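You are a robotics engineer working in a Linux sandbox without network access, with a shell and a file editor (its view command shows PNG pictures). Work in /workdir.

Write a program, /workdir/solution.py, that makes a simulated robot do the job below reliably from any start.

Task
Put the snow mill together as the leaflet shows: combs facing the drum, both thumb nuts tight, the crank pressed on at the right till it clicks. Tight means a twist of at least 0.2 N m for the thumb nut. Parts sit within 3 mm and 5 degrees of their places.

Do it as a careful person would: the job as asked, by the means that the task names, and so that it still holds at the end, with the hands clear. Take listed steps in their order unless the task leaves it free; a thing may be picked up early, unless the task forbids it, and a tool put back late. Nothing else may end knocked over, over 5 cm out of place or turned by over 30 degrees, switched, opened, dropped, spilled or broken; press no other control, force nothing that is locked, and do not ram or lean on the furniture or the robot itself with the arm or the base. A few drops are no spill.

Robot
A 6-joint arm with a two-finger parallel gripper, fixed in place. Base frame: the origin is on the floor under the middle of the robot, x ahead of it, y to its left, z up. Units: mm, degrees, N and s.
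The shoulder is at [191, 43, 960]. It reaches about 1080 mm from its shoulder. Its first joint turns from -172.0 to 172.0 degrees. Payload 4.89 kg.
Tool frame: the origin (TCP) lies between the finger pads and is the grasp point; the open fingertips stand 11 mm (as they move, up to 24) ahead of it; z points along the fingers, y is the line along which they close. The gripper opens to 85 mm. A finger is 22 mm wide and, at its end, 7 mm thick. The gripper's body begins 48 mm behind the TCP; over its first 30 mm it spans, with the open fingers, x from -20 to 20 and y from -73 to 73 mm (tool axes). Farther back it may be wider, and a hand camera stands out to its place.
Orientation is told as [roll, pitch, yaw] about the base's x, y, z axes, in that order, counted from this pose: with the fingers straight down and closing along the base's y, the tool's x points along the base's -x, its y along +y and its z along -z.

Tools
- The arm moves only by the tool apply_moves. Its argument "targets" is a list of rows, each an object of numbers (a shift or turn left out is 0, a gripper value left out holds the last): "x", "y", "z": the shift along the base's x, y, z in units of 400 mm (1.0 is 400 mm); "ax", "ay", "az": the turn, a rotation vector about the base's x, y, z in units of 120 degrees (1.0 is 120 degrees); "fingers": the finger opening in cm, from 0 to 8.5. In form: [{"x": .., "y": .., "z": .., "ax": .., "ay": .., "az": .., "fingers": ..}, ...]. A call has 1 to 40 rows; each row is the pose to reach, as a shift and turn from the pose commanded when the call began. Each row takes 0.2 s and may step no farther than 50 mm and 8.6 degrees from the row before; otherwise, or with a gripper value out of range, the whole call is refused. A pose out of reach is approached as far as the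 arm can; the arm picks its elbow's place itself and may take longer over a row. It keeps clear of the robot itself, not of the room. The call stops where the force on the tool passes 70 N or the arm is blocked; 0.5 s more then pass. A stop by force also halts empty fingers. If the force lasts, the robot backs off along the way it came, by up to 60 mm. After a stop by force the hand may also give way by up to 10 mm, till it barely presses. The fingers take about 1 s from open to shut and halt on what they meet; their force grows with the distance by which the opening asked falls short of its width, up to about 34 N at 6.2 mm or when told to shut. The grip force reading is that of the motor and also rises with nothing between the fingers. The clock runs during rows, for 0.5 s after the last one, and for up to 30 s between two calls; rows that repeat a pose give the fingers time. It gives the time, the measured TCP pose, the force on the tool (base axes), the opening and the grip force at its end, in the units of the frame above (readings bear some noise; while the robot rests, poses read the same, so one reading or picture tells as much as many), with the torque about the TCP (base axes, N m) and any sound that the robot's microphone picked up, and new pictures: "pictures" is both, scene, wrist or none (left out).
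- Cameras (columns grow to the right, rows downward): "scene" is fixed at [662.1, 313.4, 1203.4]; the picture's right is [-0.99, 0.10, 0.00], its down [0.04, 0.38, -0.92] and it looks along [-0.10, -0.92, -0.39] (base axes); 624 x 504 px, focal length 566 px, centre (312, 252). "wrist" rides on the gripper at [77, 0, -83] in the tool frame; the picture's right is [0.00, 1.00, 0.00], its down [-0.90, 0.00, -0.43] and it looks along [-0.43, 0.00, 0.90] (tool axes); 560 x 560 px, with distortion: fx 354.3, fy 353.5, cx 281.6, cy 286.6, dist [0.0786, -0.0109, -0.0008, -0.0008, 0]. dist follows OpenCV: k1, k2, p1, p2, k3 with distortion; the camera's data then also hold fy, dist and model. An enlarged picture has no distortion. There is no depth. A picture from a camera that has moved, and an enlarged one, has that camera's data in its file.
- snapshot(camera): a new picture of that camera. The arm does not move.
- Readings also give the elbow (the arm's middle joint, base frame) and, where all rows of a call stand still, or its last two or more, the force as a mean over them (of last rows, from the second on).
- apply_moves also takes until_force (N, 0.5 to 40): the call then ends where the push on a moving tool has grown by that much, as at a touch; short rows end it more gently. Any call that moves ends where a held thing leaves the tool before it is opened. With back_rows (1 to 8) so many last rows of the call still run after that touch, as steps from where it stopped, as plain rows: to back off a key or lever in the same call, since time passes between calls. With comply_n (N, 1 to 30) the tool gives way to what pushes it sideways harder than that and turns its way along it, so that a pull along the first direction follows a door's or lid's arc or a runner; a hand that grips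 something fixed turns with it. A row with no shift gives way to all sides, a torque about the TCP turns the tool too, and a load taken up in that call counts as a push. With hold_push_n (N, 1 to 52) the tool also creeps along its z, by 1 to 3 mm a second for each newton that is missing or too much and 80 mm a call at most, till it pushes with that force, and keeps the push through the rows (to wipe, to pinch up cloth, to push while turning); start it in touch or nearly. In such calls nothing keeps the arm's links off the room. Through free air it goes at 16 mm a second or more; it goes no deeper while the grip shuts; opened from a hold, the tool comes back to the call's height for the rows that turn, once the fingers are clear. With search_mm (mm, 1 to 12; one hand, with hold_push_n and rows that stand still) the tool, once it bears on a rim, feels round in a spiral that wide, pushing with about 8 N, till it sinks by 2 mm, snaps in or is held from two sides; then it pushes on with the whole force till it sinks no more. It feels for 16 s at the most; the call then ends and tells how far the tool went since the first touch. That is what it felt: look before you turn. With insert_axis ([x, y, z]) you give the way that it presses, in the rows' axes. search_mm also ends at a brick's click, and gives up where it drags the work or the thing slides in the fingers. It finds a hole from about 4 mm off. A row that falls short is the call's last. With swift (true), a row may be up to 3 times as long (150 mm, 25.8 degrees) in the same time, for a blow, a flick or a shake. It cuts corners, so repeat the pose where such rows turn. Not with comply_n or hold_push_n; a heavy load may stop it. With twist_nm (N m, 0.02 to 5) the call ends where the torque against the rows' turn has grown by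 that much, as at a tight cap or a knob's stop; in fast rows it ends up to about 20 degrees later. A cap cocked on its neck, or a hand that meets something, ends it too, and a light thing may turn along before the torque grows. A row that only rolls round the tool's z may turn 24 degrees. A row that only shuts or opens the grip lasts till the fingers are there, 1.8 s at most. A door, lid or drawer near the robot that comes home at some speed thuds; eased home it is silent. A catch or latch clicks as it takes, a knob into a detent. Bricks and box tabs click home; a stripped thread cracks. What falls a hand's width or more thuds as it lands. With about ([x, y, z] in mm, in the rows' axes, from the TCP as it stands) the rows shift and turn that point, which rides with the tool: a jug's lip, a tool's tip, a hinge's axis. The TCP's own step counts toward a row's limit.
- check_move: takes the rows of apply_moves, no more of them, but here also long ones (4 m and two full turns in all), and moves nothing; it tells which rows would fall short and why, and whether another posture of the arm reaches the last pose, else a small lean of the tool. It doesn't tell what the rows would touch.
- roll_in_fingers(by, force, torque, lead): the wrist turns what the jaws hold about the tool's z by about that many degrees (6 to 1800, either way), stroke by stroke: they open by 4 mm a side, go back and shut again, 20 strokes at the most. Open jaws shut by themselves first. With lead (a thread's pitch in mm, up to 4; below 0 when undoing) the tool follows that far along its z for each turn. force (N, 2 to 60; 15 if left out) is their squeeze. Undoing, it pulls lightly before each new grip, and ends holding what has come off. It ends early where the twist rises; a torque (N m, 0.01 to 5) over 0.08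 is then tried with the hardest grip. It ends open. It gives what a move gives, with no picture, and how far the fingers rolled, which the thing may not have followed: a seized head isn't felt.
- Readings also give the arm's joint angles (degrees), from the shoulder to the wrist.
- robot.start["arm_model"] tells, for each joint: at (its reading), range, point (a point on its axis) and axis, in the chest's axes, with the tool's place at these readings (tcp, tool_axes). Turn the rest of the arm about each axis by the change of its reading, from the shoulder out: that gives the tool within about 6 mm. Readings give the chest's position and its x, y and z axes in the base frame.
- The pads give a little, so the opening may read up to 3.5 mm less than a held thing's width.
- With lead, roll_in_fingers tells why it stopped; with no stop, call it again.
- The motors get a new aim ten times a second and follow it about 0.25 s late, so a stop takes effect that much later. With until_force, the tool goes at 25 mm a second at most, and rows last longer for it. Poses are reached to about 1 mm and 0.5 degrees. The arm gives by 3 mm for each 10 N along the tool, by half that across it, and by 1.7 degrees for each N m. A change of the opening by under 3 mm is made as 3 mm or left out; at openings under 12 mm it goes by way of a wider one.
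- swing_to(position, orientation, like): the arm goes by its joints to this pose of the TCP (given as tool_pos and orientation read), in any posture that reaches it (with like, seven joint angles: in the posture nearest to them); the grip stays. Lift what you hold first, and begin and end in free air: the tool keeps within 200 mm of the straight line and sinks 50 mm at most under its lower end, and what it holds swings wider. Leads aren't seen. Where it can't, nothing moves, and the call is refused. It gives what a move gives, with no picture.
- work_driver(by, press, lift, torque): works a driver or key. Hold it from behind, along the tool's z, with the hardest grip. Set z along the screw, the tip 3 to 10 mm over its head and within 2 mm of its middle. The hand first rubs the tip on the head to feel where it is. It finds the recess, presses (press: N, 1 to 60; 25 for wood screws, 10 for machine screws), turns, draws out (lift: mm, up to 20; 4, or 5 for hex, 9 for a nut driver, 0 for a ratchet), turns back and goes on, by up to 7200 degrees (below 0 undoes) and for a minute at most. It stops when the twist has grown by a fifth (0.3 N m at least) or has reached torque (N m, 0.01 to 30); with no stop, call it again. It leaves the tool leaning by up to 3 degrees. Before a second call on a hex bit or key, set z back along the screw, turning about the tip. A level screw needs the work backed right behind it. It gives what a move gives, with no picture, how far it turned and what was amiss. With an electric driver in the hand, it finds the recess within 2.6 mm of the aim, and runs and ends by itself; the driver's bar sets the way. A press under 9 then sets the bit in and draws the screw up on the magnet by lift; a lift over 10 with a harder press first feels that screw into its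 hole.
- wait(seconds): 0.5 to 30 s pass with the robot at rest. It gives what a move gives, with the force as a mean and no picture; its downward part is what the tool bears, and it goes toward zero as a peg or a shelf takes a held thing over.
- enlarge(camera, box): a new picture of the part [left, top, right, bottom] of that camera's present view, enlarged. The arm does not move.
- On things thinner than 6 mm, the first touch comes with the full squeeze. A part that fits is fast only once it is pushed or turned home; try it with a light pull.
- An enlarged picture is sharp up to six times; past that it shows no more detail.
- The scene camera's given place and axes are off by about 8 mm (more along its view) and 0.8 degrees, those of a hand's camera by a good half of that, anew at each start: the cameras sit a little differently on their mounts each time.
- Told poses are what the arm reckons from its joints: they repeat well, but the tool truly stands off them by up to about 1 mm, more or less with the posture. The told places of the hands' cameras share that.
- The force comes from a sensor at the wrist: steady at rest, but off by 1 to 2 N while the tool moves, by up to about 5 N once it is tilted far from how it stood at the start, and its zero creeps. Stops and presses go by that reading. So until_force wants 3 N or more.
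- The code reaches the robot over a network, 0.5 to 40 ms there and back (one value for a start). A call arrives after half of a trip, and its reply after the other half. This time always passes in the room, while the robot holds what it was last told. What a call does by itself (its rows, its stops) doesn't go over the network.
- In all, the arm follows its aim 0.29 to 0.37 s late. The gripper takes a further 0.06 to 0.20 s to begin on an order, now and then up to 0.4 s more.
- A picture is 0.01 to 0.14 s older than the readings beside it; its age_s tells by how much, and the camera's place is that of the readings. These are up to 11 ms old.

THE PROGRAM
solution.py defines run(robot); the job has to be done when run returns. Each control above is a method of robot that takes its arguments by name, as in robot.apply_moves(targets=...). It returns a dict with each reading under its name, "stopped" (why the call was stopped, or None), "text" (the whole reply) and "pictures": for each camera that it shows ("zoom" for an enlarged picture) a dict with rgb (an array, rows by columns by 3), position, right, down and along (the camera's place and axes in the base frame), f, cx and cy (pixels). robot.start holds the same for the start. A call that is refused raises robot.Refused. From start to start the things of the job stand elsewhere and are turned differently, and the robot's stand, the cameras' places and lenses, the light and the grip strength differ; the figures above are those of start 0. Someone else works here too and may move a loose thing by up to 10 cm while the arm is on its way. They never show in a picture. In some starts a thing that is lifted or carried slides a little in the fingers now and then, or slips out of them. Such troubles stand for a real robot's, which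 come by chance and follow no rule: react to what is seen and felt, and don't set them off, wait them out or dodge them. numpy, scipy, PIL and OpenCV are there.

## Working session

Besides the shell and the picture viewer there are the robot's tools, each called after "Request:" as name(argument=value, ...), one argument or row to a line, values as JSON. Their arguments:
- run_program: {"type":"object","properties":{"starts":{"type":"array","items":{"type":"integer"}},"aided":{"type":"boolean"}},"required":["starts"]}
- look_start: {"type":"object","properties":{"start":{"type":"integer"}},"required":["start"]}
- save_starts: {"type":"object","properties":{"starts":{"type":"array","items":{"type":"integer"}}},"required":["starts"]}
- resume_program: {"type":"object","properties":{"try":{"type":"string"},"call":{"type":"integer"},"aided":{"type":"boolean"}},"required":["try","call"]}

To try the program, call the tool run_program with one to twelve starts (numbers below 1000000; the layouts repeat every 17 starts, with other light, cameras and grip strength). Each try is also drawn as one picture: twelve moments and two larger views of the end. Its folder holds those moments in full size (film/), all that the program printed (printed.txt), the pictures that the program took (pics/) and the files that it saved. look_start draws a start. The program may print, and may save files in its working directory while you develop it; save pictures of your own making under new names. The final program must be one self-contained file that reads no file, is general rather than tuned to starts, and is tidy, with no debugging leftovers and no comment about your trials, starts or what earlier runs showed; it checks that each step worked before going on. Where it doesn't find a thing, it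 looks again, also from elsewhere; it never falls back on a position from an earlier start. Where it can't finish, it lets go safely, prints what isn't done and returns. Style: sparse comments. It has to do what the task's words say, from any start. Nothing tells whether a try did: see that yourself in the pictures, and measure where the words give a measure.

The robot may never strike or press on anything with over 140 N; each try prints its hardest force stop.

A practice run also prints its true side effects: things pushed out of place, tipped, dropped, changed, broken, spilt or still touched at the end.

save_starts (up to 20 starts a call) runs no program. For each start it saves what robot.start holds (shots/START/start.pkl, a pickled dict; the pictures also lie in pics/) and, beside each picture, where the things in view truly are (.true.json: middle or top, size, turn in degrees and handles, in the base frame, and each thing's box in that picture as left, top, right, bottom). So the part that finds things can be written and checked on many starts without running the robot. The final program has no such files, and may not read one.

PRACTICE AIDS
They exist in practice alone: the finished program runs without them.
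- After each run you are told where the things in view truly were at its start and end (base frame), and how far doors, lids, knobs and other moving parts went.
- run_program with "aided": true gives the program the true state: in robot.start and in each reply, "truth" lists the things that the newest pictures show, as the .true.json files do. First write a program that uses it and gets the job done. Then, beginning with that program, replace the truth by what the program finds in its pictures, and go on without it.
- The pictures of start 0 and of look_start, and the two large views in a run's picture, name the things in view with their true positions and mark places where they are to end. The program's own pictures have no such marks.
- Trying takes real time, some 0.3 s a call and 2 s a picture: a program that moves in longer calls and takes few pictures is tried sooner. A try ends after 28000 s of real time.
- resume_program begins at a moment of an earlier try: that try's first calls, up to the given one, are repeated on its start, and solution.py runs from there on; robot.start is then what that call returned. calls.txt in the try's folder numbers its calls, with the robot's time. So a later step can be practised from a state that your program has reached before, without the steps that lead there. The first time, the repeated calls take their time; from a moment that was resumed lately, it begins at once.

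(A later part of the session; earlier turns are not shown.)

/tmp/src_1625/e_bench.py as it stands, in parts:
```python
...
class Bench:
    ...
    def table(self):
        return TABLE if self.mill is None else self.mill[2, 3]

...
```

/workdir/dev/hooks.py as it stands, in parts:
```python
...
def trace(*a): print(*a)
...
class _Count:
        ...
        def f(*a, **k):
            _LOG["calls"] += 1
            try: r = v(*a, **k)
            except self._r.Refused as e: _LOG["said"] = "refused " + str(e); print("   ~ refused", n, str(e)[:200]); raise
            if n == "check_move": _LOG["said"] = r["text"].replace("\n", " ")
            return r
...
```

```bash
cd /workdir && ls && grep -n "def harm" -A6 src/e_bench.py && grep -n "def regard" -A30 src/f_hands.py && cat build.sh
```

```text
build.sh
dev
pics
runs
shots
solution.py
src
start0
v
40:    def harm(self, tools):
41-        """How bad it would be if the load fell from each of these poses: from high up, onto something or off the table."""
42-        model = self.held.kind.model
43-        points = np.array([carry(T @ self.hold, model.frame[::1 + len(model.frame) // 60]) for T in tools])
44-        harm = 1 + ((points[..., 2].min(1) - self.table()) / 55) ** 2
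45-        for other, O in self.things():
46-            local = carry(inv(O), points * [1, 1, 0] + [0, 0, O[2, 3]])
160:    def regard(self):
161-        """Finds how the part sits in the fingers."""
162-        arm, model = self.arm, self.held.kind.model
163-        view, T = self.close_up(model, arm.tool @ self.hold), arm.tool @ self.hold
164-        self.check_grip()
165-        pads, found = arm.tool @ pose(z=fingertip(arm.width) - 5), [(0.85 * self.held.kind.sure, T)]
166-        rock, swivel = {DRUMS: (0, 0), LIDS: (14, 12)}.get(self.held.kind, (14, 0))
167-        search = pads @ grid((0, 8, 1), (2, 8, 1), (4, rock, 2), (5, swivel, 2)) @ inv(pads) @ T
168-        for guess, bonus in ((T, 1.12), (best_match([view], model, T, search, blur=0.7)[0], 1)):
169-            U = refine([view], model, guess, [1, 0.4, 0.7, 0.6, rock / 7, 0.6], axes=pads)[0]
170-            found.append((bonus * best_match([view], model, U, U[None], blur=0.4)[1], U))
171-        score, U = max(found, key=lambda f: f[0])
172-        trace("  regard", np.array([f[0] for f in found]), untwist(inv(pads) @ U @ inv(T) @ pads), arm.force)
173-        self.hold = inv(arm.tool) @ U
174-
175-    def mill_here(self):
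176-        """The mill's pose as the camera sees it from where the hand stands."""
177-        view = self.picture(carry(self.mill, list(itertools.product((-55, 55), (-65, 65), (60, 125)))))
178-        others = self.things()[1:] + [(model, self.arm.tool @ hold) for model, hold in self.load()]
179-        T, support = refine([view], MILL, self.mill, [0.6, 0.6, 0.3, 0.05, 0.05, 0.15], others, (1.2, 0.7, 0.4, 0.2))
180-        trace("  mill", untwist(inv(self.mill) @ T), round(support, 2))
181-        return T if support > 0.4 else self.mill
182-
183-    def let_go(self, extra=6.0):
184-        self.check_grip()
185-        self.held.pose, self.held = self.arm.tool @ self.hold, None
186-        self.arm.grip(self.arm.width + extra)
187-        self.way_out = self.rising(self.arm.tool)[2:]
188-        self.leave()
189-
190-    def spots(self, part, lying, keep_off=()):
#!/bin/bash
cd /workdir
if [ "$1" = final ]; then cat src/[a-z]_*.py | grep -v '^ *trace(' > /tmp/sol.py; else cat src/[a-z]_*.py dev/hooks.py $1 > /tmp/sol.py; fi
python -m py_compile /tmp/sol.py && cp /tmp/sol.py solution.py && wc -l solution.py
```

```bash
cd /workdir && python - <<'E'
import re
p='src/e_bench.py'; s=open(p).read()
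s=s.replace('"""How bad it would be if the load fell from each of these poses: from high up, onto something or off the table."""','"""How bad a fall of the load from each of these poses would be: from high up, onto something, off the table."""')
open(p,'w').write(s)
p='src/f_hands.py'; s=open(p).read()
s=s.replace("        score, U = max(found, key=lambda f: f[0])\n        trace(\"  regard\"","        U = max(found, key=lambda f: f[0])[1]\n        trace(\"  regard\"")
open(p,'w').write(s)
E
./build.sh final && awk 'length>120' solution.py | wc -l; python -m pyflakes solution.py 2>&1 | head; grep -n "print\|trace\|open(" solution.py; grep -c '#' solution.py
```

```text
2007 solution.py
0
python3.13: No module named pyflakes
1994:                print("While withdrawing:", failure)
2006:        print(f"Stopped: {failure}. Not fitted:", ", ".join(name for name, *_ in to_do))
14
```

```bash
cd /workdir && sed -n 1,520p solution.py
```

```text
"""Assembles the snow mill. Lengths are in mm, angles in degrees, poses are 4x4 matrices."""
import collections
import functools
import itertools

import cv2
import numpy as np
from scipy import ndimage, optimize
from scipy.sparse import csgraph, csr_matrix
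from scipy.spatial.distance import cdist
from scipy.spatial.transform import Rotation


# ---------------------------------------------------------------- geometry

def pose(x=0.0, y=0.0, z=0.0, yaw=0.0, pitch=0.0, roll=0.0):
    T = np.eye(4)
    T[:3, :3] = Rotation.from_euler("xyz", [roll, pitch, yaw], degrees=True).as_matrix()
    T[:3, 3] = x, y, z
    return T


def twist(v):
    """Pose from a shift and a rotation vector."""
    T = np.eye(4)
    T[:3, :3] = cv2.Rodrigues(np.radians(np.asarray(v[3:6], float)))[0]
    T[:3, 3] = v[:3]
    return T


def untwist(T):
    return np.r_[T[:3, 3], Rotation.from_matrix(T[:3, :3]).as_rotvec(degrees=True)]


def inv(T):
    return np.linalg.inv(T)


def carry(T, points):
    return np.asarray(points, float) @ T[:3, :3].T + T[:3, 3]


def shifted(T, shift):
    T = T.copy()
    T[:3, 3] += shift
    return T


def unit(v):
    return v / np.maximum(np.linalg.norm(v, axis=-1, keepdims=True), 1e-9)


def cross(a, b):
    return np.array([a[1] * b[2] - a[2] * b[1], a[2] * b[0] - a[0] * b[2], a[0] * b[1] - a[1] * b[0]])


def wrap(angle):
    return (angle + 180.0) % 360.0 - 180.0


def heading(T):
    return np.degrees(np.arctan2(T[1, 0], T[0, 0]))


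def raised(T, height):
    return shifted(T, [0, 0, height])


def gap(A, B):
    """Distance and angle between two poses."""
    v = untwist(inv(A) @ B)
    return np.linalg.norm(v[:3]), np.linalg.norm(v[3:])


class Prism:
    """A convex outline drawn out along an axis. A hollow one is edges only, a clear one hides nothing."""

    def __init__(self, outline, low, high, axis=2, smooth=False, hollow=False, clear=False, weight=1.0):
        self.smooth, self.hollow, self.clear, self.weight = smooth, hollow, clear, weight
        o = np.array(outline, float)
        after = np.roll(o, -1, 0)
        if np.sum(o[:, 0] * after[:, 1] - o[:, 1] * after[:, 0]) < 0:
            o = o[::-1]
        axes = np.delete(np.eye(3), axis, 0)
        side = unit(np.roll(o, -1, 0) - o)
        low, high = sorted((low, high))
        self.up = np.eye(3)[axis]
        self.sides = np.c_[side[:, 1], -side[:, 0]] @ axes
        self.foot, self.top = o @ axes + self.up * low, o @ axes + self.up * high
        self.corners = np.vstack([self.foot, self.top])
        self.normals = np.vstack([self.sides, self.up, -self.up])
        self.offsets = np.r_[np.sum(self.sides * self.foot, 1), high, -low]

    def edges(self):
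        """Each edge's ends, the normals of its faces, and whether it shows in outline only."""
        for k in range(len(self.foot)):
            yield self.top[k], self.top[(k + 1) % len(self.foot)], self.sides[k], self.up, False
            if not self.hollow:
                yield self.foot[k], self.foot[(k + 1) % len(self.foot)], self.sides[k], -self.up, False
                yield self.foot[k], self.top[k], self.sides[k - 1], self.sides[k], self.smooth

    def distance(self, points):
        """A lower bound of each point's distance, negative inside."""
        return np.max(points @ self.normals.T - self.offsets, axis=1)


def box(x0, x1, y0, y1, z0, z1, **kind):
    return Prism([(x0, y0), (x1, y0), (x1, y1), (x0, y1)], z0, z1, **kind)


def rod(radius, low, high, at=(0, 0), axis=2, **kind):
    a = np.arange(24) * np.pi / 12
    return Prism(np.c_[np.cos(a), np.sin(a)] * radius * 1.005 + at, low, high, axis, smooth=True, **kind)


def bevelled(x0, x1, y0, y1, c):
    return [(x0 + c, y0), (x1 - c, y0), (x1, y0 + c), (x1, y1 - c),
            (x1 - c, y1), (x0 + c, y1), (x0, y1 - c), (x0, y0 + c)]


class Model:
    """A union of prisms, with points sampled along its edges."""

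    def __init__(self, prisms, step=2.0):
        self.solids = [p for p in prisms if not p.hollow]
        self.corners = np.vstack([p.corners for p in prisms])
        self.low, self.high = self.corners.min(0), self.corners.max(0)
        self.middle = (self.low + self.high) / 2
        self.radius = np.linalg.norm(self.corners - self.middle, axis=1).max()
        rows = []
        for prism in prisms:
            for a, b, n1, n2, soft in prism.edges():
                length = np.linalg.norm(b - a)
                count = max(1, int(length / step))
                at = (np.arange(count)[:, None] + 0.5) / count
                rest = np.r_[(b - a) / length, n1, n2, soft, prism.hollow, prism.weight * length / count]
                rows.append(np.c_[a + at * (b - a), np.tile(rest, (count, 1))])
        rows = np.vstack(rows)
        self.frame = np.vstack([rows[:, :3], self.corners, [s.corners.mean(0) for s in self.solids]])
        p, n1, n2 = rows[:, 0:3], rows[:, 6:9], rows[:, 9:12]
        filled = sum(self.distance(p + 0.2 * unit(d)) < 0 for d in (n1 - n2, n2 - n1, n1 + n2))
        rows = rows[((filled % 2 == 0) | (rows[:, 13] > 0)) & (rows[:, 14] > 0)]
        self.points, self.tangents, self.n1, self.n2 = (rows[:, k:k + 3] for k in (0, 3, 6, 9))
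        self.soft, self.weights = rows[:, 12] > 0, rows[:, 14]

    def distance(self, points):
        return np.min([s.distance(points) for s in self.solids], axis=0)

    def nearness(self, points, limit):
        """How near the points come, told up to the limit."""
        points = points[np.all((points > self.low - limit) & (points < self.high + limit), axis=1)]
        return min(limit, self.distance(points).min()) if len(points) else limit

    def hides(self, points, eye, slack=-0.12):
        """Which points are hidden from the eye, both in the model's frame."""
        hidden = np.zeros(len(points), bool)
        rays, reach = unit(eye - points), np.linalg.norm(eye - points, axis=1)
        for s in (s for s in self.solids if not s.clear):
            rate = rays @ s.normals.T
            t = (s.offsets + slack - points @ s.normals.T) / np.where(np.abs(rate) < 1e-9, 1e-9, rate)
            enter = np.where(rate <= -1e-9, t, 0).max(1)
            leave = np.where(rate > -1e-9, t, np.inf).min(1)
            hidden |= np.maximum(enter, 0) < np.minimum(leave, reach)
        return hidden

    def showing(self, eye):
        """Indices of the edge points that the eye sees."""
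        rays = unit(eye - self.points)
        a, b = np.sum(rays * self.n1, 1), np.sum(rays * self.n2, 1)
        index = np.flatnonzero(np.where(self.soft, a * b <= 0, np.maximum(a, b) > 0))
        return index[~self.hides(self.points[index], eye)]


def clearance(a, A, b, B, limit):
    """The room between two placed models, told up to the limit."""
    if np.linalg.norm(carry(A, a.middle) - carry(B, b.middle)) > a.radius + b.radius + limit:
        return limit
    T = inv(B) @ A
    return a.nearness(carry(inv(T), b.frame), b.nearness(carry(T, a.frame), limit))


# ---------------------------------------------------------------- the kit
# Each part is drawn as it sits in the mill: x to the right, y to the back, z up.

TABLE = 740.0
SIDES = (1, -1)
OPEN = 85.0
STUD = np.array([38.2, 78.4])


def mill_shape():
    parts = [box(-74, 74, -94, 63.8, 0, 5.8, weight=0.5), box(-46.7, 46.7, 44.7, 49.5, 5.8, 72, weight=0.5)]
    for s in SIDES:
        parts += [box(-40.2, 40.2, s * 34, s * 46, 70.7, 120), box(s * 40.2, s * 52.1, -46, 46, 70.7, 84),
                  box(s * 46.7, s * 53.7, -49.5, 49.5, 5.8, 72, weight=0.5),
                  box(s * 25.8, s * 50.7, s * 46, s * 90.5, 109.3, 120, weight=0.4),
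                  rod(2.95, 120, 134.6, s * STUD), box(s * 41, s * 46, -62.1, 44.7, 60.7, 66.4, weight=0.5)]
        for t in SIDES:
            parts += [box(s * 40.2, s * 52.1, t * 12.7, t * 46, 84, 120),
                      box(s * 36.2, s * 40.2, t * 24.6, t * 28.4, 70.7, 116.9, weight=0.3)]
    return Model(parts, 2.5)


def block_shape(height, groove_up):
    """A bearing or a keeper: an H that straddles the wall, with a groove for the shaft."""
    def level(outline):
        return [(y, z if groove_up else height - z) for y, z in outline]

    def wing(t, y):
        return [(t * 5.4, 0), (t * (y - 1), 0), (t * y, 1), (t * y, height - 1),
                (t * (y - 1), height), (t * 5.4, height)]

    floor = height - (5.25 if groove_up else 4.3)
    parts = [Prism(level([(-2.7, 0), (2.7, 0), (2.7, floor), (-2.7, floor)]), -9.6, 9.6, 0)]
    for t in SIDES:
        parts += [Prism(level([(t * 2.7, 0), (t * 5.4, 0), (t * 5.4, floor + 2.6), (t * 2.7, floor)]), -9.6, 9.6, 0),
                  Prism(wing(t, 12.1), -6.6, 6.6, 0)]
        parts += [Prism(wing(t, 16), s * 6.6, s * 9.6, 0) for s in SIDES]
    return Model(parts, 1.0)


def comb_shape():
    tooth = [(2, 0), (17, 0), (17, 19.9), (2, 35.9)]
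    return Model([box(-39.5, 39.5, -2, 2, 0, 41), box(-12, 12, -2, 2, 41, 59.9)]
                 + [Prism(tooth, x - 2, x + 2, 0) for x in (-21, -7, 7, 21)], 1.5)


def hopper_shape():
    parts = []
    for s in SIDES:
        parts += [box(-39, 39, s * 36.3, s * 39, 3.4, 49.7), box(s * 36.3, s * 39, -36.3, 36.3, 3.4, 49.7),
                  box(s * 36.3, s * 56.2, -46, 46, 0, 3.4), box(-36.3, 36.3, s * 36.3, s * 46, 0, 3.4),
                  box(s * 25.1, s * 51.2, s * 46, s * 91.3, 0, 3.4), rod(4, 0, 3.4, s * STUD, hollow=True)]
    return Model(parts, 2.5)


def drum_shape():
    return Model([rod(5, -59.4, 77.3, axis=0), rod(11, -35.5, 35.5, axis=0)]
                 + [rod(16.5, x - 2, x + 2, axis=0, weight=0.15) for x in (-28, -14, 0, 14, 28)], 1.5)


def rest_shape():
    parts = [box(-56, 56, -20, 20, 0, 5)]
    for s in SIDES:
        parts += [box(s * 41.3, s * 51.1, -6.2, 6.2, 5, 28)]
        parts += [box(s * 41.3, s * 51.1, t * 6.2, t * 18, 5, 35) for t in SIDES]
    return Model(parts)


MILL = mill_shape()
TOWER = Model(MILL.solids[1:], 20)
BEARING = block_shape(16.0, True)
KEEPER = block_shape(19.4, False)
COMB = comb_shape()
HOPPER = hopper_shape()
DRUM = drum_shape()
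REST = rest_shape()
DRAWER = Model([Prism(bevelled(-44, 44, -44, 44, 4), 0, 51.6, smooth=True),
                Prism(bevelled(-41.2, 41.2, -41.2, 41.2, 3), 0, 51.6, hollow=True),
                box(-6, 6, -63.6, -44, 13.3, 44.8, weight=0.6)], 2.5)
DRAWER_WALLS = Model([box(-44, 44, s * 41.2, s * 44, 0, 51.6) for s in SIDES]
                     + [box(s * 41.2, s * 44, -44, 44, 0, 51.6) for s in SIDES] + DRAWER.solids[1:], 2.5)
SCREEN = Model([box(-44.4, 44.4, -44.4, 44.4, 0, 2.7), box(-19.9, 19.9, -54.5, -44.4, 0, 2.7),
                box(-5.6, 5.6, -68.5, -48.6, 0, 21.7, weight=0.5)], 2.5)
NUT = Model([rod(13.6, 5.8, 19), rod(8, 0, 5.8, weight=0), rod(3.3, 0, 19, hollow=True, weight=2)], 1.0)
LID = Model([box(-41, 41, -41, 41, 8.4, 11), box(-35, 35, -35, 35, 0, 8.4, weight=0.3),
             rod(10.8, 11, 31.5, weight=0.5)], 2.5)
CRANK = Model([rod(11, 0, 23, axis=0), box(17.1, 22.1, 0, 71.8, -6.8, 6.8),
               rod(10.9, 29, 56.5, (64.6, 0), 0, weight=0.4), rod(6.5, 22.1, 59.5, (64.6, 0), 0, weight=0)], 1.5)
LEAFLET = Model([Prism([(0, 0), (164.5, 262.5), (165.5, 262), (1, -0.5)], -209.5, 209.5, 0)], 6.0)


def fingertip(width):
    """How far the fingertips stand ahead of the TCP at this opening."""
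    return np.sqrt(57.15 ** 2 - (width / 2 - 5.25) ** 2) - 32.9


@functools.lru_cache(maxsize=None)
def gripper_shape(width):
    y, tip = width / 2, fingertip(width)
    elbow = (58 + 0.14 * width, -68 - 0.27 * width)
    pad = [(-11, tip - 37.5), (11, tip - 37.5), (11, tip - 2.7), (8.5, tip), (-8.5, tip), (-11, tip - 2.7)]
    parts = [box(-20, 20, -42, 42, -100, -48, weight=0), rod(39, -200, -100, weight=0),
             box(-58, -30, -15, 15, -126, -81, weight=0),
             Prism([(38, -135), (98, -116), (88, -82), (64, -93), (38, -118)], -15, 15, 1, weight=0, clear=True)]
    for s in SIDES:
        link = [(y - 1, tip - 37.5), (y + 16, tip - 36), (y + 33, tip - 46), (elbow[0] + 6, elbow[1]),
                (elbow[0], elbow[1] - 8), (8, -80)]
        parts += [Prism(pad, s * y, s * (y + 6.6), 1),
                  box(-8, 8, s * (y + 6.6), s * (y + 13.5), tip - 38, tip - 6.5, weight=0),
                  Prism([(s * a, b) for a, b in link], -19.5, 19.5, 0, weight=0)]
    return Model(parts, 3.0)


def gripper(width):
    return gripper_shape(round(min(float(width), OPEN) * 5) / 5)


# ---------------------------------------------------------------- vision

class View:
    """An undistorted picture, with the camera's pose and, for the hand camera, the tool's."""

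    def __init__(self, picture, camera, tool=None, width=None):
        self.rgb = np.ascontiguousarray(picture["rgb"])
        self.f, self.centre = picture["f"], np.array([picture["cx"], picture["cy"]]) - 0.5
        self.camera, self.tool, self.width = camera, tool, width
        self.size = np.array(self.rgb.shape[1::-1])
        self.image = cv2.GaussianBlur(self.rgb.astype(np.float32), (0, 0), 0.8)
        steps = np.linalg.norm(np.diff(self.image, axis=1), axis=2)
        self.grain, self.fields = max(0.6, float(np.median(steps[steps > 0.05]))), {}

    def project(self, local):
        return local[..., :2] / np.maximum(local[..., 2:], 1.0) * self.f + self.centre

    def pixel(self, points):
        return self.project(carry(inv(self.camera), points))

    def inside(self, pixels, border=4):
        return np.all((pixels >= border) & (pixels < self.size - border - 1), axis=-1)

    def shows(self, model, T):
        return self.inside(self.pixel(carry(T, model.frame[::16]))).any()

    def hand(self):
        return [] if self.tool is None else [(gripper(self.width), self.tool)]

    def mask(self, things):
        """The pixels that these (model, pose) pairs cover."""
        mask = np.zeros(self.rgb.shape[:2], np.uint8)
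        for model, T in things:
            for solid in model.solids:
                local = carry(inv(self.camera) @ T, solid.corners)
                if local[:, 2].min() > 8:
                    cv2.fillConvexPoly(mask, cv2.convexHull(np.int32(self.project(local).round())), 1)
        return mask

    def field(self, shrink, blur):
        """The direction field, in hundredths."""
        if (shrink, blur) not in self.fields:
            small = cv2.resize(self.image, None, fx=1 / shrink, fy=1 / shrink, interpolation=cv2.INTER_AREA)
            if shrink > 1:
                small = cv2.GaussianBlur(small, (0, 0), 0.7)
            field = cv2.resize(direction_field(small, 2.5 * self.grain, blur), tuple(self.size))
            self.fields[shrink, blur] = np.int8(np.round(100 * field))
        return self.fields[shrink, blur]

    def nearest_edges(self, pixels, normals, radius):
        """For each pixel, the offset along its normal to the likeliest edge, and that edge's weight."""
        stride = 0.5 if radius < 8 else 1.0
        offsets = np.arange(-radius - 2, radius + 2.01, stride)
        along = normals[:, ::-1] * [-1, 1]
        at = (pixels[:, None, None] + offsets[:, None, None] * normals[:, None, None]
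              + np.arange(-2, 3)[:, None] * along[:, None, None]).reshape(len(pixels), -1, 2)
        strip = cv2.remap(self.image, at.astype(np.float32), None, cv2.INTER_LINEAR, borderMode=cv2.BORDER_REPLICATE)
        strip = strip.reshape(len(pixels), len(offsets), 5, 3).mean(2)
        slope = np.linalg.norm(strip[:, 2:] - strip[:, :-2], axis=2) / (2 * stride)
        left, mid, right, offsets = slope[:, :-2], slope[:, 1:-1], slope[:, 2:], offsets[2:-2]
        strength = mid / (mid + 5 * self.grain) * ((mid > left) & (mid >= right) & (mid > 1.6 * self.grain))
        best = np.arange(len(pixels)), np.argmax(strength * np.exp(-1.4 * (offsets / radius) ** 2), axis=1)
        bend = np.minimum(left[best] - 2 * mid[best] + right[best], -1e-6)
        return offsets[best[1]] + np.clip(0.5 * (left - right)[best] / bend, -1, 1) * stride, strength[best]


def direction_field(image, floor, blur):
    """Edge directions as doubled-angle vectors, near 1 long on any clear edge."""
    gx, gy = (cv2.Sobel(image, cv2.CV_32F, k, 1 - k, scale=0.125) for k in (1, 0))
    xx, yy, xy = (cv2.transform(a * b, np.ones((1, 3))) for a, b in ((gx, gx), (gy, gy), (gx, gy)))
    return cv2.GaussianBlur(np.dstack([xx - yy, 2 * xy]) / (xx + yy + floor ** 2)[..., None], (0, 0), blur)


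class Outline:
    """The edges of a model that a view should show, given the things that may hide them."""

    def __init__(self, view, model, T, others=(), hand=True, border=4):
        eye = view.camera[:3, 3]
        index = model.showing(carry(inv(T), eye))
        world = carry(T, model.points[index])
        keep = view.inside(view.pixel(world), border)
        keep &= np.abs(np.sum(unit(eye - world) * (model.tangents[index] @ T[:3, :3].T), 1)) < 0.97
        sight = unit(carry(T, model.middle) - eye)
        for other, O in list(others) + (view.hand() if hand else []):
            if np.linalg.norm(cross(carry(O, other.middle) - eye, sight)) < other.radius + model.radius:
                keep[keep] = ~other.hides(carry(inv(O), world[keep]), carry(inv(O), eye), slack=0.2)
        index = index[keep]
        self.view, self.points = view, model.points[index]
        self.tangents, self.weights = model.tangents[index], model.weights[index]
        self.scale = view.f / np.linalg.norm(carry(T, model.middle) - eye)

    def project(self, local, pick=slice(None)):
        """Pixels and edge normals for one model-to-camera transform, or for a stack of them."""
        turn, shift = np.swapaxes(local[..., :3, :3], -1, -2), local[..., None, :3, 3]
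        pixels = self.view.project(self.points[pick] @ turn + shift)
        ahead = self.view.project((self.points[pick] + 0.1 * self.tangents[pick]) @ turn + shift)
        return pixels, unit(ahead - pixels)[..., ::-1] * [-1, 1]

    def match(self, poses, blur):
        """Weighted sum of the edge evidence for each of a stack of poses."""
        pick = slice(None, None, 1 + len(self.points) // 160)
        pixels, n = self.project(inv(self.view.camera) @ poses, pick)
        col, row = np.moveaxis(np.clip(pixels.round().astype(int), 0, self.view.size - 1), -1, 0)
        shrink = max(1, round(self.scale / 2.2))
        field = self.view.field(shrink, max(0.7, round(blur * self.scale / shrink * 2) / 2))[row, col] / 100
        evidence = field[..., 0] * (n[..., 0] ** 2 - n[..., 1] ** 2) + field[..., 1] * 2 * n[..., 0] * n[..., 1]
        return evidence * self.view.inside(pixels) @ self.weights[pick] * pick.step


def grid(*axes):
    """Twists on a grid; each axis is (index, reach, step)."""
    twists = np.zeros((1, 6))
    for index, reach, step in axes:
        values = np.arange(-round(reach / step), round(reach / step) + 1) * step
        twists = (twists[:, None] + values[:, None] * np.eye(6)[index]).reshape(-1, 6)
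    stack = np.tile(np.eye(4), (len(twists), 1, 1))
    stack[:, :3, :3] = Rotation.from_rotvec(twists[:, 3:], degrees=True).as_matrix()
    stack[:, :3, 3] = twists[:, :3]
    return stack


def best_match(views, model, T, poses, others=(), blur=0.5):
    """The pose near T that the pictures bear out best, and its score."""
    outlines = [o for o in (Outline(v, model, T, others) for v in views if v.shows(model, T)) if len(o.points)]
    if not outlines:
        return T, 0.0
    seen = max(sum(o.weights.sum() for o in outlines), 0.12 * model.weights.sum())
    scores = sum(o.match(poses, blur) for o in outlines) / seen
    return poses[np.argmax(scores)], float(scores.max())


def adjust(outlines, place, sigma, reaches):
    """Robust least squares on edge distances. place(x) gives each outline's model-to-camera transform."""
    sigma = np.maximum(np.array(sigma, float), 1e-4)
    x, support = np.zeros(len(sigma)), 0.0
    live = [k for k, o in enumerate(outlines) if len(o.points)]
    for reach in reaches if live else ():
        now, nudged = place(x), [place(x + 0.01 * e) for e in np.eye(len(x))]
        rows = []
        for k in live:
            o = outlines[k]
            pixels, normals = o.project(now[k])
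            radius = int(reach * o.scale + 2)
            miss, strength = o.view.nearest_edges(pixels, normals, radius)
            moved = o.project(np.array([n[k] for n in nudged]))[0]
            slopes = np.sum((moved - pixels) * normals, 2).T / 0.01
            noise = np.full(len(miss), 0.5 + 0.08 * o.scale)
            rows.append(np.c_[miss, strength, o.weights, noise, np.full(len(miss), radius), slopes])
        rows = np.vstack(rows)
        (miss, strength, length, noise, radius), J = rows[:, :5].T, rows[:, 5:]
        step = np.zeros(len(x))
        for k in range(7):
            error = miss - J @ step
            w = strength * length / 6 / noise ** 2 / (1 + (error / np.maximum(noise, radius / (1.5 + k))) ** 2) ** 2
            step = np.linalg.solve(J.T @ (J * w[:, None]) + np.diag(sigma ** -2), J.T @ (w * miss) - x / sigma ** 2)
        x = x + step
        support = np.sum(length * ((np.abs(miss - J @ step) < 1.5 * noise) & (strength > 0))) / length.sum()
    return x, float(support)


def refine(views, model, T, sigma, others=(), reaches=(1.5, 0.8, 0.4, 0.2), axes=None):
    """Fits a model's pose. sigma gives its freedom along and about the axes (default: level, at its middle)."""
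    if axes is None:
        axes = pose(*carry(T, model.middle))
    rest, views = inv(axes) @ T, [v for v in views if v.shows(model, T)]
    outlines = [Outline(v, model, T, others) for v in views]
    eyes = [inv(v.camera) @ axes for v in views]
    x, support = adjust(outlines, lambda x: [e @ twist(x) @ rest for e in eyes], sigma, reaches)
    return axes @ twist(x) @ rest, support


def placed(model, lying, x, y, z, yaw):
    """The pose of a model that lies as given, with its middle over a point."""
    return pose(x, y, z, yaw) @ pose(*-carry(lying, model.middle)[:2]) @ lying


class TableMap:
    """Pictures laid onto level planes over a patch of the table, for finding shapes at any place and turn."""

    STEP, BINS, MARGIN = 2.0, 12, 60

    def __init__(self, views, origin, xs, ys, others=()):
        self.views, self.origin, self.corner = views, origin, np.array([xs[0], ys[0]])
        self.size = tuple(int(2 * (high - low) / self.STEP) for low, high in (xs, ys))
        self.clear = [1 - cv2.dilate(v.mask(list(others) + v.hand()), np.ones((7, 7))) for v in views]
        self.levels = {}

    def laid(self, height):
        """Each picture on the plane at this height, with a mask of where it shows that plane."""
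        for view, clear in zip(self.views, self.clear):
            A = inv(view.camera) @ self.origin @ pose(*self.corner, height)
            K = np.array([[view.f, 0, view.centre[0]], [0, view.f, view.centre[1]], [0, 0, 1]])
            H = K @ np.c_[A[:3, :2] * self.STEP / 2, A[:3, 3]]
            size, flags = self.size, cv2.WARP_INVERSE_MAP | cv2.INTER_LINEAR
            seen = cv2.erode(cv2.warpPerspective(clear, H, size, flags=flags), np.ones((5, 5)))
            yield view, cv2.warpPerspective(view.image, H, size, flags=flags), seen.astype(np.float32)

    def level(self, height):
        if height not in self.levels:
            total, count = 0.0, 0.35
            for view, image, seen in self.laid(height):
                total = total + direction_field(image, 3.5 * view.grain, 0.8)[::2, ::2] * seen[::2, ::2, None]
                count = count + seen[::2, ::2]
            field = np.pad(total / count[..., None], ((self.MARGIN,) * 2,) * 2 + ((0, 0),))
            angles = np.arange(self.BINS) * 2 * np.pi / self.BINS
            self.levels[height] = [np.int8(field @ np.float32([np.cos(a), np.sin(a)]) * 100) for a in angles]
        return self.levels[height]

    def clumps(self):
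        """Where sharp edges crowd together, the densest place first."""
        total, count = np.zeros(self.size[::-1]), 0.35
        for _, image, seen in self.laid(12):
            total, count = total + np.linalg.norm(direction_field(image, 16, 0.8), axis=2) * seen, count + seen
        density = cv2.GaussianBlur(total / count, (0, 0), 12)
        peaks = np.argwhere((density == ndimage.maximum_filter(density, 41)) & (density > 0.1))
        return [self.corner + self.STEP / 2 * p[::-1] for p in sorted(peaks, key=lambda p: -density[tuple(p)])]

    def find(self, model, lying, period, count):
        """The likeliest poses of a model that lies as given and looks the same after each period of turn."""
        index = model.showing(carry(inv(lying), [0.3, 0.2, 3000]))
        points, along = carry(lying, model.points[index]), model.tangents[index] @ lying[:3, :3].T
        share = np.cumsum(model.weights[index] * (np.hypot(*along[:, :2].T) > 0.6))
```

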